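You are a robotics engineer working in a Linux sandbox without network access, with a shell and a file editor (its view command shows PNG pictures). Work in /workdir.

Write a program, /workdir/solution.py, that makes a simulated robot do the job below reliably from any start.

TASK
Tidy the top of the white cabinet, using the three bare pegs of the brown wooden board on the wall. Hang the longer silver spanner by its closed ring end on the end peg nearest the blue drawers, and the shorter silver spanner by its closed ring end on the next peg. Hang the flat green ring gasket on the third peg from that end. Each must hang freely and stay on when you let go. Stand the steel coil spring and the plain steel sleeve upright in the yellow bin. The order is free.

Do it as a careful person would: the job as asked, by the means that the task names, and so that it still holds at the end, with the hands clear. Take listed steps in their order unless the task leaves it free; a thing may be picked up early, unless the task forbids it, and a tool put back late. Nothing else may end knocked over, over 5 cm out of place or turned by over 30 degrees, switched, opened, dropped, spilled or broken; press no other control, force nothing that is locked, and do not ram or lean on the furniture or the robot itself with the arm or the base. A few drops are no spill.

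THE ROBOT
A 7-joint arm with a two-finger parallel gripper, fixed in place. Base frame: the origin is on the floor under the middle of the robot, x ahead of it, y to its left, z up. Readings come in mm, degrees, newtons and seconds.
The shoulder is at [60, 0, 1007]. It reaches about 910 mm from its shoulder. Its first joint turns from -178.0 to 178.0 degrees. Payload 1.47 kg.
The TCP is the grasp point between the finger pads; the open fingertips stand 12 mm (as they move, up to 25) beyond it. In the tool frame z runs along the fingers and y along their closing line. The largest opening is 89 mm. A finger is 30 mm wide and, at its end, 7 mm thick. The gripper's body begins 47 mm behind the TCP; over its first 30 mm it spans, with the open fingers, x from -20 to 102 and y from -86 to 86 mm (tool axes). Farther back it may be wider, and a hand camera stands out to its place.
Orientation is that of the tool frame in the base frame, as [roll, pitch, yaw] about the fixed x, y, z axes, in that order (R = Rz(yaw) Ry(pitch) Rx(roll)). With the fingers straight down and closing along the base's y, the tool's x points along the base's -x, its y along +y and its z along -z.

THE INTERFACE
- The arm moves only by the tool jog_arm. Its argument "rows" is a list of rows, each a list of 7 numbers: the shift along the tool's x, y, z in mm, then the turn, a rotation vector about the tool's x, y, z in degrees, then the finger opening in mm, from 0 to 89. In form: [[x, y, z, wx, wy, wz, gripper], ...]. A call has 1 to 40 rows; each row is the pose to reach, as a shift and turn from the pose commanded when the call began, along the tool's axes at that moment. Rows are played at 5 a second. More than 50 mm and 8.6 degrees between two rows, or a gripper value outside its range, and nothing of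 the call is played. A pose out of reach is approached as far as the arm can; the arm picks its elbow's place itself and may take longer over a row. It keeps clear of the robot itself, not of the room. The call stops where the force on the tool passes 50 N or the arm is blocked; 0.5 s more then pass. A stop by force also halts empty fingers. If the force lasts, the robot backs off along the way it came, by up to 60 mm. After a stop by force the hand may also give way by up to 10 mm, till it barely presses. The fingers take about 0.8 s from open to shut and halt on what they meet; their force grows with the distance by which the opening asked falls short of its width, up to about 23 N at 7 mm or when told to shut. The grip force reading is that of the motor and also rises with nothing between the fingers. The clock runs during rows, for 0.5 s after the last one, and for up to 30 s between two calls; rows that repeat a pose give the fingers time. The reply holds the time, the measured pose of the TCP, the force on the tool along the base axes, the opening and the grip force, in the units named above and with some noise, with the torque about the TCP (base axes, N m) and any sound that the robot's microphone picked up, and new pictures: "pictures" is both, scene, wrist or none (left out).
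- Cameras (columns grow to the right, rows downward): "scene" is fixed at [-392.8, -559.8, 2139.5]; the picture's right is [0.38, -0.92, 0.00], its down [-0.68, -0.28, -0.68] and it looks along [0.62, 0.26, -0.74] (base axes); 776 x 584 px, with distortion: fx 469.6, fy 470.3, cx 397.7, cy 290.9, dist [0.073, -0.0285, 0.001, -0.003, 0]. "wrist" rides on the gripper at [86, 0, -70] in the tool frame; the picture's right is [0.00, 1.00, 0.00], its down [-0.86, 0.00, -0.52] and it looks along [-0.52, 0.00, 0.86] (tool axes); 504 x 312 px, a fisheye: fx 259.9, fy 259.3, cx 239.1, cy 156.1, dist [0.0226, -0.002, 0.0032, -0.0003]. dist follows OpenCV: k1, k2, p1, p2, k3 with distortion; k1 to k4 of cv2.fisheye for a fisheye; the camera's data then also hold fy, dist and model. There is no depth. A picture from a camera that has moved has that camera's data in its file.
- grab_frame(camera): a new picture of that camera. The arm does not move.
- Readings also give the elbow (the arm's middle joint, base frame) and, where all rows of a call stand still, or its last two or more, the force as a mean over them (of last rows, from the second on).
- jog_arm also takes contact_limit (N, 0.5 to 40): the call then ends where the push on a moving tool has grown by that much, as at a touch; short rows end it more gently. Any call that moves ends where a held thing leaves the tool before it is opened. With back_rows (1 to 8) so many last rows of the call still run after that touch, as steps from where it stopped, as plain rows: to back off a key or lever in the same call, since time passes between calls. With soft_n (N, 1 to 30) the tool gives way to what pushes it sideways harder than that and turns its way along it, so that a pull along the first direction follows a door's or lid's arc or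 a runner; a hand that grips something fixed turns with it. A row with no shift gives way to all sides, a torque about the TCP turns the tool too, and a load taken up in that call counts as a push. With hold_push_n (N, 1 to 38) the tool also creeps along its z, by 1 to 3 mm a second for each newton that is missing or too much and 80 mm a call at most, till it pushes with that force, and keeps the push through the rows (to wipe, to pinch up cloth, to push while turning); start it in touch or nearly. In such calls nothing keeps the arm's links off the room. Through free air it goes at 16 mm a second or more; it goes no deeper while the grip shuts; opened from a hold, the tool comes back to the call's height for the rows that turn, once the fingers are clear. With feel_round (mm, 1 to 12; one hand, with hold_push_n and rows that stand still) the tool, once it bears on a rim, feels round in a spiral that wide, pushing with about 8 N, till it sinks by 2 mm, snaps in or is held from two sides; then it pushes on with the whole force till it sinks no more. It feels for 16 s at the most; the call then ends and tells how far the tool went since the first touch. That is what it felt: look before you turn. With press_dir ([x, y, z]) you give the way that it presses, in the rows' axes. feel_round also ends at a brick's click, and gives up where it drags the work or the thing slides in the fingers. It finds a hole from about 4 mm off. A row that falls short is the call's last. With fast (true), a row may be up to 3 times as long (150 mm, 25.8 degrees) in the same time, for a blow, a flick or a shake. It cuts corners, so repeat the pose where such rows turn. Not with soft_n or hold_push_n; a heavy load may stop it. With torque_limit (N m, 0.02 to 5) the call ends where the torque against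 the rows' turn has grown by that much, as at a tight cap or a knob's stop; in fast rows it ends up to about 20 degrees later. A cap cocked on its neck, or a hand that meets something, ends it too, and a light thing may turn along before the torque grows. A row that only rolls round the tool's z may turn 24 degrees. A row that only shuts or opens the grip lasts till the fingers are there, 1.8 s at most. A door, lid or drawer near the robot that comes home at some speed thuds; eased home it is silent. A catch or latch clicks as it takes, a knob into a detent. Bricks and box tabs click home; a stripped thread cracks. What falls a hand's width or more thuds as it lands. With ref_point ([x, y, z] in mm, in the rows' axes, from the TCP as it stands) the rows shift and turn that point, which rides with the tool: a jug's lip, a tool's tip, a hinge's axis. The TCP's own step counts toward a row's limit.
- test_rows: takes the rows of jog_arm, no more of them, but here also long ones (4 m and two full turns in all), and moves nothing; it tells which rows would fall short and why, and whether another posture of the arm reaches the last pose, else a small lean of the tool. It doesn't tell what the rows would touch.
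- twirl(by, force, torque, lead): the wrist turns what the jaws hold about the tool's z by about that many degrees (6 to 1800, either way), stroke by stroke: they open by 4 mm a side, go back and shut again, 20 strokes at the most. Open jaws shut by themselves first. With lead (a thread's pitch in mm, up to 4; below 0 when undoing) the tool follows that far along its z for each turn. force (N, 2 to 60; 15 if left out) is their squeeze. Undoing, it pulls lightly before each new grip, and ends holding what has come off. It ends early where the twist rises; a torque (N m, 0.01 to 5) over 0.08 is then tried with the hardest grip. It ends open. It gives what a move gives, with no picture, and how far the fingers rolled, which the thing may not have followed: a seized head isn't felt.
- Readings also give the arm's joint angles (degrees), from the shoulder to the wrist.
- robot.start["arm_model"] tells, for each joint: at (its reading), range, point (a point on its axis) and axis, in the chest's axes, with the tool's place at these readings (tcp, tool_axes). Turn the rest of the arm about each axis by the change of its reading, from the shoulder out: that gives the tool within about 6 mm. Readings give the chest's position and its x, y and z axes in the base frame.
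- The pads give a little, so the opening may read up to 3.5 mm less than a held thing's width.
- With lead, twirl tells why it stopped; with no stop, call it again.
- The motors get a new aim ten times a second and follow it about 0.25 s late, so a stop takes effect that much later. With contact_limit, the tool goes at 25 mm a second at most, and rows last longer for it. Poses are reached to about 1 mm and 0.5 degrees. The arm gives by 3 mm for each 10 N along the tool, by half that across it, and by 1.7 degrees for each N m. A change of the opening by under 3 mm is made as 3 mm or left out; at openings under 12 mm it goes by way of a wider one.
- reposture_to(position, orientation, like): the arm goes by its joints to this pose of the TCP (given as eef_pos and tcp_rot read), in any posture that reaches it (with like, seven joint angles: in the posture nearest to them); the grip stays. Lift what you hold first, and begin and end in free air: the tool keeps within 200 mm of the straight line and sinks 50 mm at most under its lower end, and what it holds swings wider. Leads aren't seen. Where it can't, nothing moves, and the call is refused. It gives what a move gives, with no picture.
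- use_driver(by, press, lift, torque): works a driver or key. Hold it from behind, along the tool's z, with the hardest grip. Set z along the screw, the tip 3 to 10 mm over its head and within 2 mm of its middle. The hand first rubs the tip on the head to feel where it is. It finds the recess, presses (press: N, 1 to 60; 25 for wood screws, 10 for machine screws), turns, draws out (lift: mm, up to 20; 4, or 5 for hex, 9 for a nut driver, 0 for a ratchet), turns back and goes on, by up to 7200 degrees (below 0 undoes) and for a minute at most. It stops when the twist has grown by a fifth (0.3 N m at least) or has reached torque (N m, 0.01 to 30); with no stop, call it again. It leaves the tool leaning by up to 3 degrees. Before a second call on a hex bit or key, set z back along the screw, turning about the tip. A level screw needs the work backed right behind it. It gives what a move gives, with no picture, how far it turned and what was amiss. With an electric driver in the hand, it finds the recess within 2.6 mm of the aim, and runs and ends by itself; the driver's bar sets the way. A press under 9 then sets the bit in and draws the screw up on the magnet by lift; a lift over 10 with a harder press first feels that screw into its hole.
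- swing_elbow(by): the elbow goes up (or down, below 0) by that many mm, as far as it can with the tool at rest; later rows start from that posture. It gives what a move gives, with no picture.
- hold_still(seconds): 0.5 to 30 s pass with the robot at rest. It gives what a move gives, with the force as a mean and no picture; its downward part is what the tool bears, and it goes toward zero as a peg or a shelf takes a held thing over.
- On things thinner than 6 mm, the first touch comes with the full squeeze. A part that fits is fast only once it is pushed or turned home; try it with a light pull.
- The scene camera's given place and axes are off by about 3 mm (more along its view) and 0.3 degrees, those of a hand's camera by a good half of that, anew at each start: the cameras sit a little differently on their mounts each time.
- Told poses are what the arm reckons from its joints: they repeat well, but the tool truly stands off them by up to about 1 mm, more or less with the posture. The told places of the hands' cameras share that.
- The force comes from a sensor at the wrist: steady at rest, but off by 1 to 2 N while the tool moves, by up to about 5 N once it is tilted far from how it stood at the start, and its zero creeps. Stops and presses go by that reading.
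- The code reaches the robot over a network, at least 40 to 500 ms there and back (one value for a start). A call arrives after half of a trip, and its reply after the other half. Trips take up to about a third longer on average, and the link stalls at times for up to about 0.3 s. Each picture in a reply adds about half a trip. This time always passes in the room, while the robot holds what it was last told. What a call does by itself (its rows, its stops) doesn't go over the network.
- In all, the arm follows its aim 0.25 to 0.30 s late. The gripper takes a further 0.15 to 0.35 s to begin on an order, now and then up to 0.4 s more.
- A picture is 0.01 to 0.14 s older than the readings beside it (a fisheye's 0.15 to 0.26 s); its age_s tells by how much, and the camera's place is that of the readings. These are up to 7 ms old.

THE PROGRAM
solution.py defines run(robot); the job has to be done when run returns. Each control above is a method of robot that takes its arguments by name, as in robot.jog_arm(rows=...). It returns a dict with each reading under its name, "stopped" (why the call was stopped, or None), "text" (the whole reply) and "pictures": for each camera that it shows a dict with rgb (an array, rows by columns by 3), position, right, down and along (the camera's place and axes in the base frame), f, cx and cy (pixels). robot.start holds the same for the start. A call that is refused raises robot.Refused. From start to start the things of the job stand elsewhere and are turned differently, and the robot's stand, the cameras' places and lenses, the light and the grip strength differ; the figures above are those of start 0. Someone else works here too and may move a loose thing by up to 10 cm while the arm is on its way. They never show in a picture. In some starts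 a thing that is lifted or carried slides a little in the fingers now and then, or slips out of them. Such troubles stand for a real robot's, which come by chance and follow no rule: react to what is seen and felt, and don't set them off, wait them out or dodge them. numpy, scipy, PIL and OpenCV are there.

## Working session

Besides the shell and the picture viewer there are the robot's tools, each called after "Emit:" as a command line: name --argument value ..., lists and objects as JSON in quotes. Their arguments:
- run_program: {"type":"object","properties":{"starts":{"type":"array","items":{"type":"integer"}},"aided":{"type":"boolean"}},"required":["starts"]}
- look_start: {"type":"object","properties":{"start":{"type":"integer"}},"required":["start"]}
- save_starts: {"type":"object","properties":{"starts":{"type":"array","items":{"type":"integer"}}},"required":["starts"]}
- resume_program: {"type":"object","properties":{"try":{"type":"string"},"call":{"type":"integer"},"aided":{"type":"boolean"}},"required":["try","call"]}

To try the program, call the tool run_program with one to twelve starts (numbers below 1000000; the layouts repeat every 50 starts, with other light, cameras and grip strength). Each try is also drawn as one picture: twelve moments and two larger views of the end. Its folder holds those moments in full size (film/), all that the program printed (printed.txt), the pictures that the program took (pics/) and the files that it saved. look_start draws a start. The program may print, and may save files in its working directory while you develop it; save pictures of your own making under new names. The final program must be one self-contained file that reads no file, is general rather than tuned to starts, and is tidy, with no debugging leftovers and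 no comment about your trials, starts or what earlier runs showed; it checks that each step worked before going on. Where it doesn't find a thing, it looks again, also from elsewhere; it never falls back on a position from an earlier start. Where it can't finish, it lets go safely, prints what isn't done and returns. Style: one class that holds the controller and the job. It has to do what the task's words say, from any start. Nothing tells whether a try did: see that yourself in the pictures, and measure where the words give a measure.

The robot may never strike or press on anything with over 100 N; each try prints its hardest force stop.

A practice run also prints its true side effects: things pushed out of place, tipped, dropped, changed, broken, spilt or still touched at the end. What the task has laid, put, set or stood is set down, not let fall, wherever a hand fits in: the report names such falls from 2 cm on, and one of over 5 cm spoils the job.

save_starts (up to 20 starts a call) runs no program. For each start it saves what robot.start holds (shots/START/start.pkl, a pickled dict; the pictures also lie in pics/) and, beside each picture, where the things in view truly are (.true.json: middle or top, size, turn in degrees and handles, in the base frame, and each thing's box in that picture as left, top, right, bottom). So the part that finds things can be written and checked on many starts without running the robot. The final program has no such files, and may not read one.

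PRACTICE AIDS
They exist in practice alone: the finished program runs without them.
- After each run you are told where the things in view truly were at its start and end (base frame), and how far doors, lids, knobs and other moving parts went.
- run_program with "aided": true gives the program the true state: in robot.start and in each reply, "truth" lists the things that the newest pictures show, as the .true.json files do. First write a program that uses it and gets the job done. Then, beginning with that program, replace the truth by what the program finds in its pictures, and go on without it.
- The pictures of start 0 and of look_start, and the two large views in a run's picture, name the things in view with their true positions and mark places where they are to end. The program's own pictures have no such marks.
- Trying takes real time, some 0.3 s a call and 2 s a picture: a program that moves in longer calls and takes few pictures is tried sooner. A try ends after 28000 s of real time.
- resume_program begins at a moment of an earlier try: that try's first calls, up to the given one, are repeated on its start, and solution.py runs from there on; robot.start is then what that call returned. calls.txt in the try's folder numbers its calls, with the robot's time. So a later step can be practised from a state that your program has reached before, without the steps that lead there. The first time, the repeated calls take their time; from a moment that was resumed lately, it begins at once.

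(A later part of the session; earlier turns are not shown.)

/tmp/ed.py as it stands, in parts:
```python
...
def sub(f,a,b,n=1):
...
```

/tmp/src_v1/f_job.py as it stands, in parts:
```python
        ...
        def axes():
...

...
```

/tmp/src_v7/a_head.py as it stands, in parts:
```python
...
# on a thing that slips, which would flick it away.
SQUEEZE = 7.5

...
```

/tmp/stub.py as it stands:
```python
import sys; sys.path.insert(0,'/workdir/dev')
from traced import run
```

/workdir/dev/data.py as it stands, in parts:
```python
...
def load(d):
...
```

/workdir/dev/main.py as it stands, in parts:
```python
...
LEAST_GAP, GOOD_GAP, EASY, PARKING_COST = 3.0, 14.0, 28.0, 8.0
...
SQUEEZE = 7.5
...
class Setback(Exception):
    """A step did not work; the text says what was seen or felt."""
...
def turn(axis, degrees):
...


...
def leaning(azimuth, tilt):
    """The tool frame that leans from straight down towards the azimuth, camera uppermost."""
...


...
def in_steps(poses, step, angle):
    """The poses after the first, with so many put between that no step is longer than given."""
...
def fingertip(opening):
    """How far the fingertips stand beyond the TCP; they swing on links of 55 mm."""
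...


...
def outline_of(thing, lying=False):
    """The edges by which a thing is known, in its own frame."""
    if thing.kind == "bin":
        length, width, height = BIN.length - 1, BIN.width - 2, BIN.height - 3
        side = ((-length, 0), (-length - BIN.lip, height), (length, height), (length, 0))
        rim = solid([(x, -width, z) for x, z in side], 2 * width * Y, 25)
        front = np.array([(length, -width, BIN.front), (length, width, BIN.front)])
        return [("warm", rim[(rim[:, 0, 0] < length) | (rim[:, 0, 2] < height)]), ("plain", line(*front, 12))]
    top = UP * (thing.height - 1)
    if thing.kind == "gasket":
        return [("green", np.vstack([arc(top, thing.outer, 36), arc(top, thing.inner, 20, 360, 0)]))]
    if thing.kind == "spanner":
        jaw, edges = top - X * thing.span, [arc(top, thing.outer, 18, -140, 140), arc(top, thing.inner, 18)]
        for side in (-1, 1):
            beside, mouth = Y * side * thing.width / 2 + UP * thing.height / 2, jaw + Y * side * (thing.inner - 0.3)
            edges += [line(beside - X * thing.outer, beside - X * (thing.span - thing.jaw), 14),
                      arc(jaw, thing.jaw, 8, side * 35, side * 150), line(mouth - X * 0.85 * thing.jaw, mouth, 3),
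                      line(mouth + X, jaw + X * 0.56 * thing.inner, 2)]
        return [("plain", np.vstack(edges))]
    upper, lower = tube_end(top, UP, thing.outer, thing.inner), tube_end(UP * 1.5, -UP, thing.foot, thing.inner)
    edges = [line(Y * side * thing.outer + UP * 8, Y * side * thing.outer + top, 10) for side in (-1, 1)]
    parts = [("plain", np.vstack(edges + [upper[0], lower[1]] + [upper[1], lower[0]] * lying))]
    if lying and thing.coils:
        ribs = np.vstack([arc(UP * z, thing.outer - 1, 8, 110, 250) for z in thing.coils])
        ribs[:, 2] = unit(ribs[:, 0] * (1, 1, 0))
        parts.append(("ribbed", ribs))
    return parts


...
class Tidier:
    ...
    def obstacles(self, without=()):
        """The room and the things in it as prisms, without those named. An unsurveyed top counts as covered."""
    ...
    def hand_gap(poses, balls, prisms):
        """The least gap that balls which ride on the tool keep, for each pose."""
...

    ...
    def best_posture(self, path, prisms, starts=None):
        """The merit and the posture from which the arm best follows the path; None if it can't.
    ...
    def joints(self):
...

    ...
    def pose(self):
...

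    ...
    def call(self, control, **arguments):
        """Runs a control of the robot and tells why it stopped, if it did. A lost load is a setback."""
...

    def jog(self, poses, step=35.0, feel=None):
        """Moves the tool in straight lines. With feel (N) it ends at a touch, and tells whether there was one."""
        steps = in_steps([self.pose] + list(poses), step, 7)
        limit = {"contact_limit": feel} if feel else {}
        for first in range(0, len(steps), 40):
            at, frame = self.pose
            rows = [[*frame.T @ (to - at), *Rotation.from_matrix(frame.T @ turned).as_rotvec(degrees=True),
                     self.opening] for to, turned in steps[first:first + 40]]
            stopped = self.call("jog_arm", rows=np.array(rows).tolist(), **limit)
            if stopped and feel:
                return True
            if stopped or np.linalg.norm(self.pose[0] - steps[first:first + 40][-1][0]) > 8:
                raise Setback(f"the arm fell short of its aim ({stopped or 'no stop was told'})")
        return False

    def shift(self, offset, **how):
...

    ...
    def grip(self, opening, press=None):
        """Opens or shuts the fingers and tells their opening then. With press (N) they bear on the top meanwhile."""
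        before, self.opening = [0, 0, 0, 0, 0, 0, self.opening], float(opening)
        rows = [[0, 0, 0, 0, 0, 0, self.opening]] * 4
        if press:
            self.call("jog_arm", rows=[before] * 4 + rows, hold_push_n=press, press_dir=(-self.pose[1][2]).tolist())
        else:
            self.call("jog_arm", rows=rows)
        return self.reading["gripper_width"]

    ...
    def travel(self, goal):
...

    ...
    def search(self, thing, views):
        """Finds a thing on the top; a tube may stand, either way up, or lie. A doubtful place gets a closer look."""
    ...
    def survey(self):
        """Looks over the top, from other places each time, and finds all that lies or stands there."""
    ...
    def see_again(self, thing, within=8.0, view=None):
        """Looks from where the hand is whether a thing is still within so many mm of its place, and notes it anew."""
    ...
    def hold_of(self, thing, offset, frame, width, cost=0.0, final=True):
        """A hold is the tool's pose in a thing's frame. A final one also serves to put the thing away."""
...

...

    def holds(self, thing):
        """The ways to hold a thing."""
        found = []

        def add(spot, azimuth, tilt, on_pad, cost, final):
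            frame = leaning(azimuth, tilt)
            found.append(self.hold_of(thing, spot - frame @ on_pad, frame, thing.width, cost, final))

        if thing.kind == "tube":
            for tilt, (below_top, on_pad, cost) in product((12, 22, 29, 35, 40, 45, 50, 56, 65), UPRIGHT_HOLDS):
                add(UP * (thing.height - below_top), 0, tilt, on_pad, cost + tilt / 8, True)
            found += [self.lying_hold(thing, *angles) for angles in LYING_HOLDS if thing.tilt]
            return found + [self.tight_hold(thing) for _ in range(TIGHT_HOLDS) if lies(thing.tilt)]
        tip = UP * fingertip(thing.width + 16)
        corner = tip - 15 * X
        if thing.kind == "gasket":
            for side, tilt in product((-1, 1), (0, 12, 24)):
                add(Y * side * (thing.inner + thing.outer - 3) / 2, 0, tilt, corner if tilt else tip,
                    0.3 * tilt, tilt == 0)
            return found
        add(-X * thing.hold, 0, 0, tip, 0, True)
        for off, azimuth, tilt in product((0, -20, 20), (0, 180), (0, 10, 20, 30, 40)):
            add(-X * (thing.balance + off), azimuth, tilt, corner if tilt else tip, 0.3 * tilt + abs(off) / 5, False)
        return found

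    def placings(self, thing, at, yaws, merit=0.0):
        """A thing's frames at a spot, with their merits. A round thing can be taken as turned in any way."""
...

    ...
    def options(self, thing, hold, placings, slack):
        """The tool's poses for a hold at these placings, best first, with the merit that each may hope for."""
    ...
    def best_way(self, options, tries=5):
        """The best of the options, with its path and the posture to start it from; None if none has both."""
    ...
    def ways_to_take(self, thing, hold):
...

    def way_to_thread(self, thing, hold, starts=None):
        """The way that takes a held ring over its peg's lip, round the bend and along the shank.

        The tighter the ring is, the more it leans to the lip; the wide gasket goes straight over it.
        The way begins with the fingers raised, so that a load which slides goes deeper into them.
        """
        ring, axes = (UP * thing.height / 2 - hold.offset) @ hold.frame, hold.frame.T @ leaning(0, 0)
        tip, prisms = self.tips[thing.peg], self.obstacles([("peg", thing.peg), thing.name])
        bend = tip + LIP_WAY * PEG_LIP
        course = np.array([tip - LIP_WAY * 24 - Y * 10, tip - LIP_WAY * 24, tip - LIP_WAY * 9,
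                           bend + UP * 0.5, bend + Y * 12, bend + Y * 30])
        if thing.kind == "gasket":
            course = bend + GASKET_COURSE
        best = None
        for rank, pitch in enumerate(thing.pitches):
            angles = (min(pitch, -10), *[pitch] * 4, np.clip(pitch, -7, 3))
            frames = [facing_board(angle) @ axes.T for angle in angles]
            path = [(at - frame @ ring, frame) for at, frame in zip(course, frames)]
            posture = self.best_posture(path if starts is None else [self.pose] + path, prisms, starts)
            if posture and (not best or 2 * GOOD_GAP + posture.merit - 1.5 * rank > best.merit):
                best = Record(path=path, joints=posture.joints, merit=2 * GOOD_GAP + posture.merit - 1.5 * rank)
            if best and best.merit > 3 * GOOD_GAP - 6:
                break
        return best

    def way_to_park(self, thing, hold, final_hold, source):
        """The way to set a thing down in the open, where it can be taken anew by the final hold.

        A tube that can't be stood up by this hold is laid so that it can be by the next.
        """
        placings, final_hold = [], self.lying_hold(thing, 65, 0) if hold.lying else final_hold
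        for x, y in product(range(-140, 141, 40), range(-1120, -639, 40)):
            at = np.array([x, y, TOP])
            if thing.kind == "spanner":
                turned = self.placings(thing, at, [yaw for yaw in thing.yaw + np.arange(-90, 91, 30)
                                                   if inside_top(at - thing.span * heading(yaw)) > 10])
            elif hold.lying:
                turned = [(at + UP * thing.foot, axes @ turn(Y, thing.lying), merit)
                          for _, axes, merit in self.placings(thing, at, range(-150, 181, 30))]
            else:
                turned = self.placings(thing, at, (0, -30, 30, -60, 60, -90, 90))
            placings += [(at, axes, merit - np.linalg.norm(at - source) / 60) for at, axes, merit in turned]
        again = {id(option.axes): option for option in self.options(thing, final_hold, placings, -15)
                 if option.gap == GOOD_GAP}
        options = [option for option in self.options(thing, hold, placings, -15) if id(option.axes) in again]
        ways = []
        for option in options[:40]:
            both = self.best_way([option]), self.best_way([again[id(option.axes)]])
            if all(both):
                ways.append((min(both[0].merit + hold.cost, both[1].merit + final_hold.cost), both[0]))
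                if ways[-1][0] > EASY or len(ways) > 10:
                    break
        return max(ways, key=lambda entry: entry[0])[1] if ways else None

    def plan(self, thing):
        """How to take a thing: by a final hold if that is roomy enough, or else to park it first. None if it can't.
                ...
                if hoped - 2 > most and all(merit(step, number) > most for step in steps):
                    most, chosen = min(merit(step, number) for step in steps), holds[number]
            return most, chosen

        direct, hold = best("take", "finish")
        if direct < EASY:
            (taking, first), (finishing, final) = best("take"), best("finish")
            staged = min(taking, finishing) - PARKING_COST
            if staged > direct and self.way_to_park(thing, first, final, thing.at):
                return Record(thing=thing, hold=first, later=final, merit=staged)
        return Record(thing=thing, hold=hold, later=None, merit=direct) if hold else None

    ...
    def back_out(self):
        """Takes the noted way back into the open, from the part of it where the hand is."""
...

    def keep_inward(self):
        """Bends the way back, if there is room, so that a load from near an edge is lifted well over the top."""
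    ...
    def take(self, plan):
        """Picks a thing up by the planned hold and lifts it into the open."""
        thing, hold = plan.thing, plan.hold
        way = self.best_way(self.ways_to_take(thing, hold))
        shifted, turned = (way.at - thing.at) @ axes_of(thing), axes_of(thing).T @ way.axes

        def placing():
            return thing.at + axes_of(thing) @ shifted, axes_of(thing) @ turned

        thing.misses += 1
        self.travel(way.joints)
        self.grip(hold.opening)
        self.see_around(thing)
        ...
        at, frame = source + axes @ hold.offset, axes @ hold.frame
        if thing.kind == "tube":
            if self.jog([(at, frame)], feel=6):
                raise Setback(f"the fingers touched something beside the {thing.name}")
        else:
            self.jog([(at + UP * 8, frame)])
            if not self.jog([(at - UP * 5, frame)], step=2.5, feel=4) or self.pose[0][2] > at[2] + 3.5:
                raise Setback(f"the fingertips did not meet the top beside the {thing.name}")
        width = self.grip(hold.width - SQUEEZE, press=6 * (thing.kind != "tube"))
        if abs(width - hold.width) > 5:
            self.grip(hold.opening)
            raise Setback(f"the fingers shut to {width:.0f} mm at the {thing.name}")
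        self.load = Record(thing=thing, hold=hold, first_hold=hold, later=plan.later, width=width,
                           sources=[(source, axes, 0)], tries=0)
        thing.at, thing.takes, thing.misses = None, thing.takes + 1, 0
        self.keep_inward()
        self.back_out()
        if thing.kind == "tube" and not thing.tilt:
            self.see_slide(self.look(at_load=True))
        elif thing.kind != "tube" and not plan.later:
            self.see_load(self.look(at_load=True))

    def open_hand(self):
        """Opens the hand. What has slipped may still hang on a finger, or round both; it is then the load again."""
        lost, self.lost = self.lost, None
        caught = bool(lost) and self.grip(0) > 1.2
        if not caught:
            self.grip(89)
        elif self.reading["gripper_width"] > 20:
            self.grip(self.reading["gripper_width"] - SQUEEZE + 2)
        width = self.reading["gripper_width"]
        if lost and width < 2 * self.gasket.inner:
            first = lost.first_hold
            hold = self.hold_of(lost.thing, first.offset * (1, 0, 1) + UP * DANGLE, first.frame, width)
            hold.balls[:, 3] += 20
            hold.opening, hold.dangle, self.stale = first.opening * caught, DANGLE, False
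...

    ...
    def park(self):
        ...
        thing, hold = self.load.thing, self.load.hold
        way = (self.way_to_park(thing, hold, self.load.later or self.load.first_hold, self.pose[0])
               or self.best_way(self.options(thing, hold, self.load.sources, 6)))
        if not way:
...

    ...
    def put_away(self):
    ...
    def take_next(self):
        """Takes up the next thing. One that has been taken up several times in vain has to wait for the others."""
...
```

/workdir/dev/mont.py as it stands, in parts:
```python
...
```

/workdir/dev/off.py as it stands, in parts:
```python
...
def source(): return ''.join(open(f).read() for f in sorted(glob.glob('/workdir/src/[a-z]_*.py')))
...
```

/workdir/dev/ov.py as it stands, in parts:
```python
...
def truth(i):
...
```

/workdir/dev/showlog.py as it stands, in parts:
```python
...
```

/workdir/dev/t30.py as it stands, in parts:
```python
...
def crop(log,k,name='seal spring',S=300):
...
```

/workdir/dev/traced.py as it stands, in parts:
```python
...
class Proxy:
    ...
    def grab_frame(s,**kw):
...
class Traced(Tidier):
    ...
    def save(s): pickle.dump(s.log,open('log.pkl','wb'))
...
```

```bash
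cd /workdir; cat /tmp/ed.py; python - <<'E'
exec(open('/tmp/ed.py').read())
sub('e_plan.py','''        if thing.kind == "gasket":
            for side, tilt in product((-1, 1), (0, 12, 24)):
                add(Y * side * (thing.inner + thing.outer - 3) / 2, 0, tilt, corner if tilt else tip,
                    0.3 * tilt, tilt == 0)
            return found
''','''        if thing.kind == "gasket":
            for side in (-1, 1):
                add(Y * side * (thing.inner + thing.outer - 3) / 2, 0, 0, tip, 0, True)
            return found + [self.hook(thing, tilt) for tilt in (0, 15, 25, 35, 45, 55)]
''')
sub('e_plan.py','''    def holds(self, thing):''','''    def hook(self, thing, tilt):
        """The fingertips in the gasket's hole, to drag it by; a leaning hand can't lift so thin a ring."""
        frame = leaning(0, tilt)
        return self.hold_of(thing, -15 * X - frame @ (-15, 0, fingertip(16)), frame, 0, 3 + 0.15 * tilt, False)

    def holds(self, thing):''')
sub('e_plan.py','''    def way_to_park(self, thing, hold, final_hold, source):
        """The way to set a thing down in the open, where it can be taken anew by the final hold.

        A tube that can't be stood up by this hold is laid so that it can be by the next.
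        """
''','''    def can_drag(self, way, spot):
        """Whether the gasket, hooked by this way, can be pulled straight back to a spot."""
        pull = [way.pose, (way.pose[0] + spot - way.at, way.pose[1])]
        passes = (self.hand_gap(in_steps(pull, 8, 8), balls, way.prisms) for balls in way.parts)
        return ((spot - way.at) @ way.axes[:, 0] < -20 and all(gap.min() > min(GOOD_GAP, gap[0] - 1) for gap in passes)
                and self.best_posture(way.path + pull[1:], self.obstacles([way.thing.name]), way.joints[None]))

    def way_to_park(self, thing, hold, final_hold, source):
        """The way to set a thing down in the open, near a source, where it can be taken anew by the final hold.

        A tube that can't be stood up by this hold is laid so that it can be by the next.
        """
''')
sub('e_plan.py','''            else:
                turned = self.placings(thing, at, (0, -30, 30, -60, 60, -90, 90))
            placings += [(at, axes, merit - np.linalg.norm(at - source) / 60) for at, axes, merit in turned]
''','''            elif hold.width:
                turned = self.placings(thing, at, (0, -30, 30, -60, 60, -90, 90))
            else:
                turned = [(at, source.axes.copy(), 0)] if self.can_drag(source, at) else []
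            placings += [(at, axes, merit - np.linalg.norm(at - source.at) / 60) for at, axes, merit in turned]
''')
sub('e_plan.py','''            if staged > direct and self.way_to_park(thing, first, final, thing.at):
''','''            if staged > direct and self.way_to_park(thing, first, final, self.way_to_take(thing, first)):
''')
sub('e_plan.py','''    def way_to_thread(''','''    def way_to_take(self, thing, hold):
        return self.best_way(self.ways_to_take(thing, hold))

    def way_to_thread(''')
sub('f_job.py','''        way = self.best_way(self.ways_to_take(thing, hold))
''','''        way = self.way_to_take(thing, hold)
''')
sub('f_job.py','''        width = self.grip(hold.width - SQUEEZE, press''','''        if not hold.width:
            return self.drag(way, plan.later)
        width = self.grip(hold.width - SQUEEZE, press''')
sub('f_job.py','''        thing.at, thing.takes, thing.misses = None, thing.takes + 1, 0
        self.keep_inward()
        self.back_out()
''','''        thing.at, thing.takes = None, thing.takes + 1
        self.keep_inward()
        self.back_out()
        thing.misses = 0
''')
sub('f_job.py','''    def open_hand(self):''','''    def drag(self, hooked, final_hold):
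        """Pulls the gasket along the top, by the fingertips in its hole, to where it can be taken."""
        thing, way = hooked.thing, self.way_to_park(hooked.thing, hooked.hold, final_hold, hooked)
        if not way:
            raise Setback(f"no free spot was found for the {thing.name}")
        self.way_back = in_steps(way.path[:1] + way.path, 10, 8)
        self.shift((way.at - thing.at) * (1, 1, 0), step=8, press=3)
        thing.at = way.at
        self.back_out()
        self.see_again(thing, 30)

    def open_hand(self):''')
sub('f_job.py','''self.load.later or self.load.first_hold, self.pose[0])''','''self.load.later or self.load.first_hold, Record(at=self.pose[0]))''')
sub('c_motion.py','''    def jog(self, poses, step=35.0, feel=None):
        """Moves the tool in straight lines. With feel (N) it ends at a touch, and tells whether there was one."""
        steps = in_steps([self.pose] + list(poses), step, 7)
        limit = {"contact_limit": feel} if feel else {}
''','''    def pressing(self, press):
        """The arguments that make the fingers bear on the top with so many N during a call, if any."""
        return {"hold_push_n": press, "press_dir": (-self.pose[1][2]).tolist()} if press else {}

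    def jog(self, poses, step=35.0, feel=None, press=None):
        """Moves the tool in straight lines. With feel (N) it ends at a touch, and tells whether there was one."""
        steps = in_steps([self.pose] + list(poses), step, 7)
        limit = {"contact_limit": feel} if feel else self.pressing(press)
''')
sub('c_motion.py','''        if press:
            self.call("jog_arm", rows=[before] * 4 + rows, hold_push_n=press, press_dir=(-self.pose[1][2]).tolist())
        else:
            self.call("jog_arm", rows=rows)
''','''        self.call("jog_arm", rows=[before] * 4 * bool(press) + rows, **self.pressing(press))
''')
E
python dev/off.py; awk 'length>120' dev/main.py
```

```text
import re
def sub(f,a,b,n=1):
    p='/workdir/src/'+f; s=open(p).read()
    assert s.count(a)>=1,(f,a)
    assert n==0 or s.count(a)==n,(f,a,s.count(a))
    open(p,'w').write(s.replace(a,b))
```

```bash
cd /workdir; cat > dev/exp_ring.py <<'E'
def push_to(s,spot,tilt):
    g=s.gasket; hold=s.hook(g,tilt)
    for az in (0,-30,30,-60):
        w=s.best_way(s.options(g,hold,[(g.at,turn(UP,az),0)],6)); e=s.best_way(s.options(g,hold,[(np.array([*spot,TOP]),turn(UP,az),0)],6))
        if w and e and s.best_posture(w.path+[e.pose],s.obstacles([g.name]),w.joints[None]): break
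    else: print('cannot stage'); return
    s.travel(w.joints); s.grip(16); at,frame=w.pose
    s.jog(w.path[:-1]+[(at+UP*8,frame)]); s.jog([(at-UP*5,frame)],step=2.5,feel=4)
    s.shift((e.at-g.at)*(1,1,0),step=8,press=3); s.jog(e.path[::-1][1:]); s.stale=True; s.open_hand(); s.survey(); print('staged at',g.at)
def go(s,spot,tilt):
    g=s.gasket; push_to(s,spot,tilt); t=time.process_time(); p=s.plan(g); print('plan time',time.process_time()-t)
    if not p: print('no plan'); return
    if p.later: s.take(p); print('dragged to',g.at,s.truth['gasket'])
    else: print('direct')
E
cat > dev/scen.json <<'E'
{"run":"41_86","k":216,"limit":1500,"setup":"exec(open('/workdir/dev/exp_ring.py').read(),globals())\ns.take(s.plan(s.gasket)); print(s.gasket.at); al=s.things; s.gasket.misses=9\nwhile not (s.sleeve.done and s.spring.done): s.take_next(); s.put_away()\ns.gasket.misses=0\ngo(s,(260,-760),55)\ngo(s,(290,-900),55)\ngo(s,(200,-660),45)"}
E
```

```text
(no output)
```

Emit:
resume_program --try "041_start86" --call 215 --aided true

```text
start 86: the program ran to its end; ended at 852 s after 268 calls; force stops 0; side effects: hung gasket was dropped, not set down; picture: runs/044_start86/film.png
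truly, at the start (base frame, mm): twenty-two millimeter ring spanner middle [469.0, -438.0, 903.0], turned 138.0 degrees; seal ring board sixth peg top [827.0, 13.0, 1404.0], turned -135.0 degrees; fourteen millimeter ring spanner middle [328.0, -453.0, 903.0], turned -45.0 degrees; seal ring board fifth peg top [735.0, 105.0, 1404.0], turned -135.0 degrees; ring gasket middle [201.0, -509.0, 901.0], turned -63.0 degrees; seal ring board fourth peg top [643.0, 197.0, 1404.0], turned -135.0 degrees; seal spring middle [495.0, -677.0, 925.0], turned 69.0 degrees; yellow parts bin middle [82.0, -827.0, 935.0], turned 124.0 degrees; sleeve for shrinking middle [426.0, -771.0, 935.0], turned -55.0 degrees; o-ring middle [552.0, 290.0, 1379.0], turned 135.0 degrees; o-ring middle [563.0, 301.0, 1379.0], turned 135.0 degrees
truly, at the end (base frame, mm): twenty-two millimeter ring spanner middle [828.0, 15.0, 1266.0], turned -42.0 degrees; seal ring board sixth peg top [827.0, 13.0, 1404.0], turned -135.0 degrees; fourteen millimeter ring spanner middle [736.0, 107.0, 1311.0], turned 106.0 degrees; seal ring board fifth peg top [735.0, 105.0, 1404.0], turned -135.0 degrees; ring gasket middle [640.0, 194.0, 1370.0], turned 70.0 degrees; seal ring board fourth peg top [643.0, 197.0, 1404.0], turned -135.0 degrees; seal spring middle [61.0, -839.0, 929.0], turned 75.0 degrees; yellow parts bin middle [82.0, -827.0, 935.0], turned 124.0 degrees; sleeve for shrinking middle [134.0, -792.0, 939.0], turned -116.0 degrees; stubby screwdriver middle [-35.0, -699.0, 916.0], turned -135.0 degrees; seal parts cabinet carbon rings drawer middle [190.0, -614.0, 794.0], slid to 0.0 (shut 0.0, open 396.0); o-ring drawer bank number thirty-four drawer middle [287.0, -821.0, 1251.0],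 slid to 0.0 (shut 0.0, open 158.0); o-ring drawer bank number thirty-five drawer middle [177.0, -930.0, 1251.0], slid to 0.0 (shut 0.0, open 158.0); packing foam middle [184.0, -990.0, 913.0]; o-ring drawer bank number thirty-three drawer middle [396.0, -711.0, 1251.0], slid to 0.0 (shut 0.0, open 158.0); o-ring drawer bank number twenty-eight drawer middle [287.0, -821.0, 1346.0], slid to 0.0 (shut 0.0, open 158.0)
truly, parts that move: o-ring drawer bank number thirty-three drawer slides from 0 (shut) to 158 (open) mm: 0 at the start, 0 to 0 on the way, 0 at the end; o-ring drawer bank number thirty-four drawer slides from 0 (shut) to 158 (open) mm: 0 at the start, 0 to 0 on the way, 0 at the end; o-ring drawer bank number twenty-seven drawer slides from 0 (shut) to 158 (open) mm: 0 at the start, 0 to 0 on the way, 0 at the end; o-ring drawer bank number twenty-eight drawer slides from 0 (shut) to 158 (open) mm: 0 at the start, 0 to 0 on the way, 0 at the end; seal parts cabinet carbon rings drawer slides from 0 (shut) to 396 (open) mm: 0 at the start, 0 to 0 on the way, 0 at the end; o-ring drawer bank number thirty-two drawer slides from 0 (shut) to 158 (open) mm: 0 at the start, 0 to 0 on the way, 0 at the end; seal parts cabinet o-rings drawer slides from 0 (shut) to 396 (open) mm: 0 at the start, 0 to 0 on the way, 0 at the end; o-ring drawer bank number twenty-six drawer slides from 0 (shut) to 158 (open) mm: 0 at the start, 0 to 0 on the way, 0 at the end
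[  71.8 -797.2  900. ]
staged at [ 216.8 -761.5  900. ]
plan time 1.5688818619999978
dragged to [  71.8 -761.2  900. ] {'name': 'ring gasket', 'centre': [368.0, -547.0, 901.0], 'size': [110.0, 110.0, 3.0], 'yaw': -15.0, 'tilt': 0, 'foot_top_z': [900.0, 903.0]}
staged at [ 247.  -896.2  900. ]
plan time 1.345800441999998
dragged to [  71.1 -881.6  900. ] {'name': 'ring gasket', 'centre': [283.0, -632.0, 901.0], 'size': [110.0, 110.0, 3.0], 'yaw': -15.0, 'tilt': 0, 'foot_top_z': [900.0, 903.0]}
staged at [ 170.2 -673.5  900. ]
plan time 1.4705293150000003
dragged to [  67.6 -680.7  900. ] {'name': 'ring gasket', 'centre': [422.0, -487.0, 901.0], 'size': [110.0, 110.0, 3.0], 'yaw': -37.0, 'tilt': 0, 'foot_top_z': [900.0, 903.0]}
STAGED [211]
True [269]
```

```bash
cd /workdir; grep -rl "not set down" runs/*/*.txt 2>/dev/null | head; grep -E "SAY" runs/041_start32/calls.log runs/041_start87/calls.log | cut -c1-150; python -c "
from PIL import Image
ims=[Image.open(f'runs/{n}/film.png') for n in ('041_start32','041_start87','041_start86','044_start86')]
print(ims[0].size)
W=ims[0].size[0]; o=Image.new('RGB',(W,4*70))
for i,m in enumerate(ims): o.paste(m.crop((0,0,W,70)),(0,70*i))
o.save('/tmp/m.png')"
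```

```text
runs/041_start32/calls.log:SAY Setback: the shorter spanner left the fingers.
runs/041_start32/calls.log:SAY Setback: the ring gasket left the fingers.
runs/041_start32/calls.log:SAY All is done.
runs/041_start87/calls.log:SAY Setback: the sleeve left the fingers.
runs/041_start87/calls.log:SAY Setback: the sleeve has slid down in the fingers.
runs/041_start87/calls.log:SAY All is done.
(1280, 1000)
```

View /tmp/m.png

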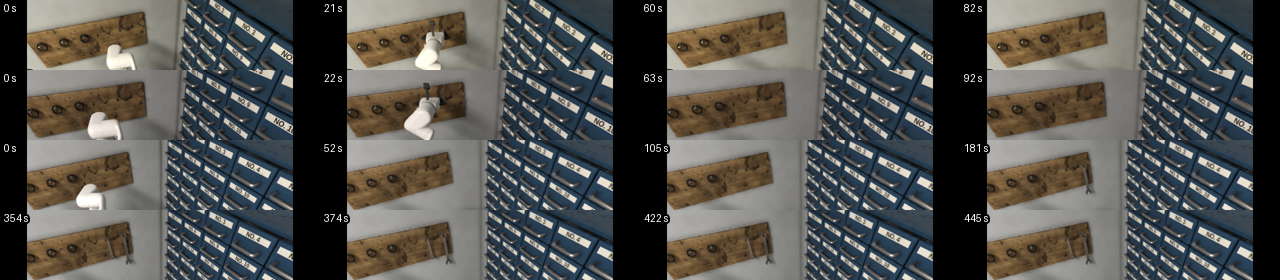

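```bash
cd /workdir; cat > dev/scen.json <<'E'
{"run":"41_86","k":173,"limit":1500,"setup":"s.tidy=lambda:0"}
E
python - <<'E'
import glob,re
for f in sorted(glob.glob('runs/*/calls.log')):
    L=open(f).read().split('\n'); w=None
    for i,l in enumerate(L):
        if 'take>grip jog 8' in l: w=re.search(r' w (\S+)',l).group(1); t0=float(re.search(r' t (\S+)',l).group(1))
        if 'gasket left the fingers' in l and not ('041_start86' in f and i>230):
            m=L[i-1]; print(f.split('/')[1],w,'dt %.0f'%(float(re.search(r' t (\S+)',m).group(1))-t0),re.sub(r'>in_halves>sweep','',m)[:150])
E
```

```text
016_start13 26.8 dt 2 104 take>back_out>jog jog 11 t 180.9 at [ -67.4 -863.7  962.2] q [-13   4 -22 113   2  63 -36] F [0.4, 0.3, -0.3] w 0.0 stopped in row 5: the held thi
016_start5 25.9 dt 1 107 take>back_out>jog jog 11 t 186.8 at [ -21.  -842.7  963. ] q [-30  -4   2 122   0  62 -28] F [0.3, -0.1, -0.2] w 0.0 stopped in row 5: the held th
016_start8 25.2 dt 3 160 take>back_out>jog jog 11 t 271.7 at [-107.3 -850.9 1020.3] q [-72 -10  -2 118   0  71 -28] F [-0.3, -0.3, 0.2] w 0.0 stopped in row 11: the held t
017_start13 26.0 dt 3 112 take>back_out>jog jog 11 t 208.1 at [ -67.5 -864.7 1020.2] q [-38   2   3 106   0  72 -35] F [0.1, -0.1, 0.0] w 0.0 stopped in row 11: the held th
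017_start5 25.9 dt 10 111 hang>travel>sweep rep 0 t 195.1 at [-172.7 -309.4 1216.3] q [ 35 -43   6 132  36  52 -33] F [-0.7, -0.4, -0.3] w 0.0 the held thing left the tool;
017_start8 25.2 dt 6 147 hang>travel>sweep>sweep rep 0 t 253.8 at [ -27.6 -625.7 1138.3] q [-45 -18  -2 114   9  67 -27] F [0.6, 1.7, 1.3] w 5.7 the held thing left the to
019_start5 26.4 dt 2 110 take>back_out>jog jog 11 t 196.7 at [ -20.5 -843.4  974.9] q [-29  -5   1 121   0  64 -28] F [0.3, -0.4, -0.3] w 10.8 stopped in row 6: the held t
019_start5 25.9 dt 2 144 take>back_out>jog jog 11 t 251.8 at [ -60.1 -859.   975. ] q [-35 -10   3 126   0  63 -33] F [0.2, -0.5, -0.2] w 0.0 stopped in row 6: the held th
021_start23 27.6 dt 14 119 hang>travel>get_to>sweep>sweep rep 0 t 190.4 at [-271.8 -154.6 1412.1] q [   2  -23   10  110  106   32 -100] F [-1.1, 1.1, -1.8] w 0.0 the held t
021_start26 28.8 dt 8 128 hang>travel>get_to>sweep>sweep rep 0 t 278.9 at [ -66.3 -755.8 1174.7] q [-11 -21 -58 103  23  84 -67] F [-0.4, -0.1, -0.4] w 0.0 the held thing l
022_start13 26.0 dt 9 109 hang>travel>get_to>sweep>sweep>sweep>sweep rep 0 t 206.2 at [ -55.3 -752.3 1188.4] q [ 37 -47 -69 125  49  62 -70] F [1.2, 1.5, 0.4] w 8.0   real 
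022_start24 27.6 dt 7 113 hang>travel>get_to>sweep>sweep rep 0 t 226.0 at [ -31.1 -750.6 1089.8] q [  1 -12 -29 113  19  69 -58] F [-2.6, 0.3, -2.0] w 0.0 the held thing le
022_start26 28.8 dt 15 121 hang>travel>get_to>sweep>sweep rep 0 t 249.8 at [ -33.4 -604.9 1291.1] q [  27  -29  -85  115   83   93 -148] F [4.8, 3.0, -2.3] w 0.0 the held th
022_start67 24.8 dt 51 209 back_out>jog jog 19 t 388.9 at [-216.1  -71.  1382.7] q [ -10  -14   30  106  136   33 -126] F [0.3, 0.5, -1.2] w 0.0 stopped in row 2: the held t
028_start26 26.7 dt 3 23 take>back_out>jog jog 11 t 304.6 at [ -26.4 -602.3 1019.9] q [-36  -4  -4 112   0  72   5] F [0.1, 0.1, -0.2] w 0.0 stopped in row 11: the held thi
032_start31 24.8 dt 13 124 hang>travel>get_to>sweep rep 0 t 206.1 at [ -61.9 -684.8 1137. ] q [  23  -38 -106  115   62   94 -129] F [4.6, -0.1, 1.3] w 0.0 the held thing le
040_start39 None dt 44 7 park>set_down>travel>get_to>sweep rep 0 t 239.4 at [-135.1 -724.1 1359.6] q [  31  -50  -59  128   81   82 -141] F [2.0, 3.8, 0.8] w 0.0 the held th
041_start32 25.6 dt 22 184 hang>travel>get_to>sweep rep 0 t 372.4 at [ -88.2 -791.5 1193.5] q [   2  -51  -79  105   30   91 -106] F [0.0, 0.7, 1.1] w 20.8 the held thing le
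041_start86 25.9 dt 12 155 hang>travel>get_to>sweep>jog jog 5 t 264.2 at [ -69.4 -725.5 1189.9] q [-36 -16 -34 107  29  69 -70] F [-0.6, -0.5, -0.6] w 19.6 stopped in row 5:
041_start86 24.8 dt 19 197 hang>travel>get_to>sweep rep 0 t 330.5 at [  33.7 -779.4 1123.6] q [-99   3  32 138  -8 -43 -97] F [0.1, 0.3, 0.0] w 20.4 the held thing left the 
```

Emit:
resume_program --try "041_start86" --call 172 --aided true

```text
start 86: the program ran to its end; ended at 285 s after 0 calls; force stops 0; side effects: none; picture: runs/045_start86/film.png
truly, at the start (base frame, mm): twenty-two millimeter ring spanner middle [469.0, -438.0, 903.0], turned 138.0 degrees; seal ring board sixth peg top [827.0, 13.0, 1404.0], turned -135.0 degrees; fourteen millimeter ring spanner middle [328.0, -453.0, 903.0], turned -45.0 degrees; seal ring board fifth peg top [735.0, 105.0, 1404.0], turned -135.0 degrees; ring gasket middle [201.0, -509.0, 901.0], turned -63.0 degrees; seal ring board fourth peg top [643.0, 197.0, 1404.0], turned -135.0 degrees; seal spring middle [495.0, -677.0, 925.0], turned 69.0 degrees; yellow parts bin middle [82.0, -827.0, 935.0], turned 124.0 degrees; sleeve for shrinking middle [426.0, -771.0, 935.0], turned -55.0 degrees; o-ring middle [552.0, 290.0, 1379.0], turned 135.0 degrees; o-ring middle [563.0, 301.0, 1379.0], turned 135.0 degrees
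truly, at the end (base frame, mm): twenty-two millimeter ring spanner middle [828.0, 15.0, 1266.0], turned -42.0 degrees; seal ring board sixth peg top [827.0, 13.0, 1404.0], turned -135.0 degrees; fourteen millimeter ring spanner middle [736.0, 107.0, 1311.0], turned 106.0 degrees; seal ring board fifth peg top [735.0, 105.0, 1404.0], turned -135.0 degrees; ring gasket middle [476.0, -510.0, 901.0], turned -16.0 degrees; seal ring board fourth peg top [643.0, 197.0, 1404.0], turned -135.0 degrees; seal spring middle [495.0, -677.0, 925.0], turned 69.0 degrees; yellow parts bin middle [82.0, -827.0, 935.0], turned 124.0 degrees; sleeve for shrinking middle [426.0, -771.0, 935.0], turned -55.0 degrees; stubby screwdriver middle [-35.0, -699.0, 916.0], turned -135.0 degrees; o-ring drawer bank number thirty-four drawer middle [287.0, -821.0, 1251.0], slid to 0.0 (shut 0.0, open 158.0); o-ring drawer bank number thirty-three drawer middle [396.0, -711.0, 1251.0], slid to 0.0 (shut 0.0, open 158.0); o-ring drawer bank number twenty-eight drawer middle [287.0, -821.0, 1346.0], slid to 0.0 (shut 0.0, open 158.0); o-ring drawer bank number thirty-five drawer middle [177.0, -930.0, 1251.0], slid to 0.0 (shut 0.0, open 158.0); o-ring drawer bank number twenty-seven drawer middle [396.0, -711.0, 1346.0], slid to 0.0 (shut 0.0, open 158.0); seal parts cabinet carbon rings drawer middle [190.0, -614.0, 794.0], slid to 0.0 (shut 0.0, open 396.0)
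truly, parts that move: o-ring drawer bank number nineteen drawer slides from 0 (shut) to 158 (open) mm: 0 at the start, 0 to 0 on the way, 0 at the end; o-ring drawer bank number twenty-five drawer slides from 0 (shut) to 158 (open) mm: 0 at the start, 0 to 0 on the way, 0 at the end; o-ring drawer bank number thirty-two drawer slides from 0 (shut) to 158 (open) mm: 0 at the start, 0 to 0 on the way, 0 at the end; o-ring drawer bank number thirty-three drawer slides from 0 (shut) to 158 (open) mm: 0 at the start, 0 to 0 on the way, 0 at the end; o-ring drawer bank number twenty-six drawer slides from 0 (shut) to 158 (open) mm: 0 at the start, 0 to 0 on the way, 0 at the end; o-ring drawer bank number thirty-one drawer slides from 0 (shut) to 158 (open) mm: 0 at the start, 0 to 0 on the way, 0 at the end; o-ring drawer bank number twenty-seven drawer slides from 0 (shut) to 158 (open) mm: 0 at the start, 0 to 0 on the way, 0 at the end; o-ring drawer bank number twenty drawer slides from 0 (shut) to 158 (open) mm: 0 at the start, 0 to 0 on the way, 0 at the end
STAGED [1]
0 [1]
```

```bash
cd /workdir; cat > dev/exp_ring2.py <<'E'
def replay(s,lo,hi):
    log=L('41_86'); g=s.gasket
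    for k in range(lo,hi+1):
        r=log[k][1]
        try: s.call('reposture_to',position=list(r['eef_pos']),orientation=list(r['tcp_rot']),like=list(r['joint angles']))
        except Setback as e: print(e)
        rr=s.robot.grab_frame(camera='wrist'); x=s.truth['gasket']; at,fr=s.pose
        print(k,s.reading['time'],s.reading['gripper_width'],s.reading['finger_force'],'ring in tool',(s.base_at+s.base_axes@np.array(x['centre'])-at)@fr,'up in tool',np.round(fr[2]*10)/10,'tilt',x['tilt'],'tooltilt %.0f'%np.degrees(np.arccos(-fr[2,2])))
E
cat > dev/scen.json <<'E'
{"run":"41_86","k":188,"limit":1500,"setup":"exec(open('/workdir/dev/exp_ring2.py').read(),globals())\ns.opening=20.5; replay(s,188,197); s.call('hold_still',seconds=3); print(s.reading['gripper_width'])\ns.tidy=lambda:0; s.let_go=lambda:0"}
E
```

```text
(no output)
```

Emit:
resume_program --try "041_start86" --call 188 --aided true

```text
start 86: the program ran to its end; ended at 337 s after 21 calls; force stops 0; side effects: hung gasket is still touched; picture: runs/046_start86/film.png
truly, at the start (base frame, mm): twenty-two millimeter ring spanner middle [469.0, -438.0, 903.0], turned 138.0 degrees; seal ring board sixth peg top [827.0, 13.0, 1404.0], turned -135.0 degrees; fourteen millimeter ring spanner middle [328.0, -453.0, 903.0], turned -45.0 degrees; seal ring board fifth peg top [735.0, 105.0, 1404.0], turned -135.0 degrees; ring gasket middle [201.0, -509.0, 901.0], turned -63.0 degrees; seal ring board fourth peg top [643.0, 197.0, 1404.0], turned -135.0 degrees; seal spring middle [495.0, -677.0, 925.0], turned 69.0 degrees; yellow parts bin middle [82.0, -827.0, 935.0], turned 124.0 degrees; sleeve for shrinking middle [426.0, -771.0, 935.0], turned -55.0 degrees;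 o-ring middle [552.0, 290.0, 1379.0], turned 135.0 degrees; o-ring middle [563.0, 301.0, 1379.0], turned 135.0 degrees
truly, at the end (base frame, mm): twenty-two millimeter ring spanner middle [828.0, 15.0, 1266.0], turned -42.0 degrees; seal ring board sixth peg top [827.0, 13.0, 1404.0], turned -135.0 degrees; fourteen millimeter ring spanner middle [736.0, 107.0, 1311.0], turned 106.0 degrees; seal ring board fifth peg top [735.0, 105.0, 1404.0], turned -135.0 degrees; ring gasket middle [350.0, -553.0, 1162.0], turned 22.0 degrees; seal ring board fourth peg top [643.0, 197.0, 1404.0], turned -135.0 degrees; seal spring middle [495.0, -677.0, 925.0], turned 69.0 degrees; yellow parts bin middle [82.0, -827.0, 935.0], turned 124.0 degrees; sleeve for shrinking middle [426.0, -771.0, 935.0], turned -55.0 degrees; o-ring drawer bank number thirty-two drawer middle [506.0, -601.0, 1251.0], slid to 0.0 (shut 0.0, open 158.0); o-ring drawer bank number thirty-three drawer middle [396.0, -711.0, 1251.0], slid to 0.0 (shut 0.0, open 158.0); o-ring drawer bank number twenty-six drawer middle [506.0, -601.0, 1346.0], slid to 0.0 (shut 0.0, open 158.0); o-ring drawer bank number twenty-seven drawer middle [396.0, -711.0, 1346.0], slid to 0.0 (shut 0.0, open 158.0); o-ring drawer bank number thirty-one drawer middle [616.0, -492.0, 1251.0], slid to 0.0 (shut 0.0, open 158.0); o-ring drawer bank number thirty-four drawer middle [287.0, -821.0, 1251.0], slid to 0.0 (shut 0.0, open 158.0); o-ring drawer bank number twenty-five drawer middle [616.0, -492.0, 1346.0], slid to 0.0 (shut 0.0, open 158.0)
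truly, parts that move: o-ring drawer bank number thirty-four drawer slides from 0 (shut) to 158 (open) mm: 0 at the start, 0 to 0 on the way, 0 at the end; o-ring drawer bank number thirty-three drawer slides from 0 (shut) to 158 (open) mm: 0 at the start, 0 to 0 on the way, 0 at the end; o-ring drawer bank number twenty-eight drawer slides from 0 (shut) to 158 (open) mm: 0 at the start, 0 to 0 on the way, 0 at the end; o-ring drawer bank number thirty-five drawer slides from 0 (shut) to 158 (open) mm: 0 at the start, 0 to 0 on the way, 0 at the end; o-ring drawer bank number twenty-seven drawer slides from 0 (shut) to 158 (open) mm: 0 at the start, 0 to 0 on the way, 0 at the end; seal parts cabinet carbon rings drawer slides from 0 (shut) to 396 (open) mm: 0 at the start, 0 to 0 on the way, 0 at the end; o-ring drawer bank number thirty-two drawer slides from 0 (shut) to 158 (open) mm: 0 at the start, 0 to 0 on the way, 0 at the end; o-ring drawer bank number thirty-one drawer slides from 0 (shut) to 158 (open) mm: 0 at the start, 0 to 0 on the way, 0 at the end
188 318.7 24.8 17.8 ring in tool [ 0.9 42.2 23.1] up in tool [-0. -0. -1.] tilt 0 tooltilt 0
189 320.2 24.8 17.7 ring in tool [ 0.9 42.9 22.5] up in tool [-0.   0.1 -1. ] tilt 9 tooltilt 9
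190 321.6 24.8 17.9 ring in tool [ 1.  42.5 23.8] up in tool [-0.1  0.3 -1. ] tilt 18 tooltilt 18
191 323.1 24.8 18.0 ring in tool [ 1.  42.3 22.5] up in tool [-0.1  0.4 -0.9] tilt 28 tooltilt 28
192 324.6 24.8 18.2 ring in tool [ 1.7 42.5 23.3] up in tool [-0.2  0.6 -0.8] tilt 37 tooltilt 37
193 326.3 24.8 17.6 ring in tool [ 0.7 42.5 23.2] up in tool [-0.4  0.7 -0.6] tilt 54 tooltilt 54
194 328.2 24.8 18.7 ring in tool [ 1.4 42.3 23.7] up in tool [-0.5  0.8 -0.4] tilt 68 tooltilt 68
195 329.9 24.8 18.2 ring in tool [ 1.1 42.1 23.9] up in tool [-0.4  0.9 -0.3] tilt 75 tooltilt 75
196 331.4 24.8 17.7 ring in tool [ 1.  42.5 23.5] up in tool [-0.3  1.  -0.2] tilt 80 tooltilt 80
197 332.7 24.8 18.2 ring in tool [ 2.  42.3 23.8] up in tool [-0.2  1.  -0.1] tilt 83 tooltilt 83
24.8
STAGED [22]
0 [22]
```

```bash
cd /workdir; python - <<'E'
import sys; sys.path.insert(0,'dev')
from showlog import L
log=L('41_86')
for k in list(range(147,156))+list(range(185,199)):
    r=log[k][1]; print(k,r['time'],r['gripper_width'],r['finger_force'],r['force'],r['wrist_torque'],r.get('sound'),r['stopped'])
print(log[197][1]['text'])
print(log[155][1]['text'])
E
```

```text
147 252.5 25.9 16.1 [-1.1, -1.7, 7.0] [0.05, 0.03, -0.01] None None
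148 255.4 25.9 17.0 [0.1, -0.4, -0.5] [0.07, 0.0, -0.01] None None
149 256.6 25.9 16.4 [0.1, -0.5, -0.7] [0.09, 0.01, -0.01] None None
150 256.6 25.9 16.4 [0.1, -0.5, -0.7] [0.09, 0.01, -0.01] None None
151 259.0 25.9 16.3 [0.2, -0.5, -1.0] [0.07, -0.01, 0.01] None None
152 260.1 25.9 16.2 [0.5, -0.3, -0.4] [0.05, 0.06, 0.0] None None
153 261.3 25.9 16.2 [0.1, -1.0, -0.6] [0.13, -0.03, 0.04] None None
154 262.4 25.9 15.4 [-0.3, -0.3, -0.5] [0.05, -0.06, 0.02] None None
155 264.2 19.6 0.1 [-0.6, -0.5, -0.6] [0.04, -0.16, 0.05] None stopped in row 5: the held thing left the tool; the commanded pose is now the measured one
185 311.4 24.8 18.2 [-0.2, -0.4, 6.2] [0.11, 0.04, 0.0] None None
186 315.8 24.8 18.6 [-0.1, -0.5, -0.9] [0.09, 0.0, -0.01] None None
187 317.0 24.8 17.8 [-0.1, -0.7, -0.9] [0.12, -0.01, -0.01] None None
188 317.0 24.8 17.8 [-0.1, -0.7, -0.9] [0.12, -0.01, -0.01] None None
189 320.1 24.8 18.2 [-0.6, -0.3, -0.3] [0.06, -0.08, 0.01] None None
190 321.2 24.8 18.2 [0.0, -0.6, -0.5] [0.09, 0.01, 0.0] None None
191 322.4 24.8 18.2 [-0.3, -0.5, -1.3] [0.01, -0.06, 0.02] None None
192 323.6 24.8 18.1 [-0.1, -0.3, -0.3] [0.05, -0.01, 0.01] None None
193 325.0 24.8 18.3 [0.5, -0.3, -0.1] [0.05, 0.02, -0.03] None None
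194 326.6 24.8 17.7 [0.3, -0.2, -0.3] [0.01, 0.0, -0.01] None None
195 328.0 24.4 16.0 [0.4, -1.0, -0.5] [0.0, -0.03, 0.03] None None
196 329.1 24.8 16.0 [0.2, -0.5, -0.9] [-0.07, -0.07, 0.04] None None
197 330.5 20.4 0.0 [0.1, 0.3, 0.0] [-0.03, -0.05, 0.0] None the held thing left the tool; the commanded pose is now the measured one
198 333.0 0.0 20.5 [0.5, -0.1, -0.4] [-0.08, -0.08, -0.04] None None
time: 330.5
eef_pos: [328.2, -533.4, 1123.6]
tcp_rot: [97.6, 10.6, 31.4]
force: [0.1, 0.3, 0.0]
wrist_torque: [-0.03, -0.05, 0.0]
gripper_width: 20.4
finger_force: 0.0
joint angles: [-98.6, 3.4, 32.5, 137.9, -8.5, -43.4, -97.1]
elbow: [79.0, -65.0, 1297.0]
chest position: [0.1, -0.0, 1007.1]
chest axes: [[1.0, 0.0001, -0.0001], [-0.0001, 1.0, 0.0], [0.0001, 0.0, 1.0]]
heard: thud
stopped: the held thing left the tool; the commanded pose is now the measured one
time: 264.2
eef_pos: [293.3, -422.6, 1189.9]
tcp_rot: [179.0, -41.1, -6.7]
force: [-0.6, -0.5, -0.6]
wrist_torque: [0.04, -0.16, 0.05]
gripper_width: 19.6
finger_force: 0.1
joint angles: [-36.3, -16.5, -34.2, 107.0, 28.7, 68.7, -70.2]
elbow: [9.1, 1.0, 1300.0]
joints allow a turn about the tool's z of: [250.0, -160.0]
chest position: [-0.0, -0.0, 1007.1]
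chest axes: [[1.0, 0.0, 0.0], [0.0, 1.0, 0.0], [0.0, 0.0, 1.0]]
heard: thud
stopped in row 5: the held thing left the tool; the commanded pose is now the measured one
```

```bash
cd /workdir; python - <<'E'
import sys,glob,pickle; sys.path.insert(0,'dev')
import numpy as np
from showlog import L
for run in ('41_86','41_87','41_32','31_32','41_88','41_84','41_83','31_33','31_34','31_35'):
    log=L(run); out=[]
    for k,(tag,r,st) in enumerate(log):
        if tag=='take>grip' and r['finger_force']>5 and k<450:
            ff=[log[j][1]['finger_force'] for j in range(k,k+8) if log[j][1]['finger_force']>5]
            out.append('%.1f:%.1f'%(r['gripper_width'],np.mean(ff)))
    print(run,*out)
E
```

```text
41_86 22.6:27.8 22.6:27.6 15.2:19.3 25.9:16.2 24.8:18.1 20.7:25.7 23.3:19.6 44.0:27.5 42.5:22.0 22.6:17.6 23.7:20.5
41_87 22.4:27.4 15.3:17.9 28.4:27.0 43.5:27.5 43.5:26.6 43.5:27.4 43.5:27.7 42.8:27.6
41_32 22.4:21.9 15.2:20.1 15.2:19.7 25.6:18.4 26.0:16.3 42.4:16.7 43.2:22.2Traceback (most recent call last):
  File "<stdin>", line 5, in <module>
  File "/workdir/dev/showlog.py", line 6, in L
    return pickle.load(open(glob.glob(f'/workdir/runs/{int(a):03d}_start{b[0] if b else "*"}')[0]+'/log.pkl','rb'))
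                       ~~~~^^^^^^^^^^^^^^^^^^^^^^^^^^^^^^^^^^^^^^^^^^^^^^^^^^^^^^^^^^^^^^^^^^^^^^^^^^^^^^^^^^^^^^^
FileNotFoundError: [Errno 2] No such file or directory: '/workdir/runs/031_start32/log.pkl'
```

```bash
cd /workdir; python - <<'E'
exec(open('/tmp/ed.py').read())
sub('a_head.py','SQUEEZE = 7.5','SQUEEZE = 10.5')
E
python dev/off.py; cp /tmp/stub.py solution.py; cp -r src /tmp/src_v8; df -h /workdir | tail -1
```

```text
/dev/vda        252G  6.6G   75G   9% /
```

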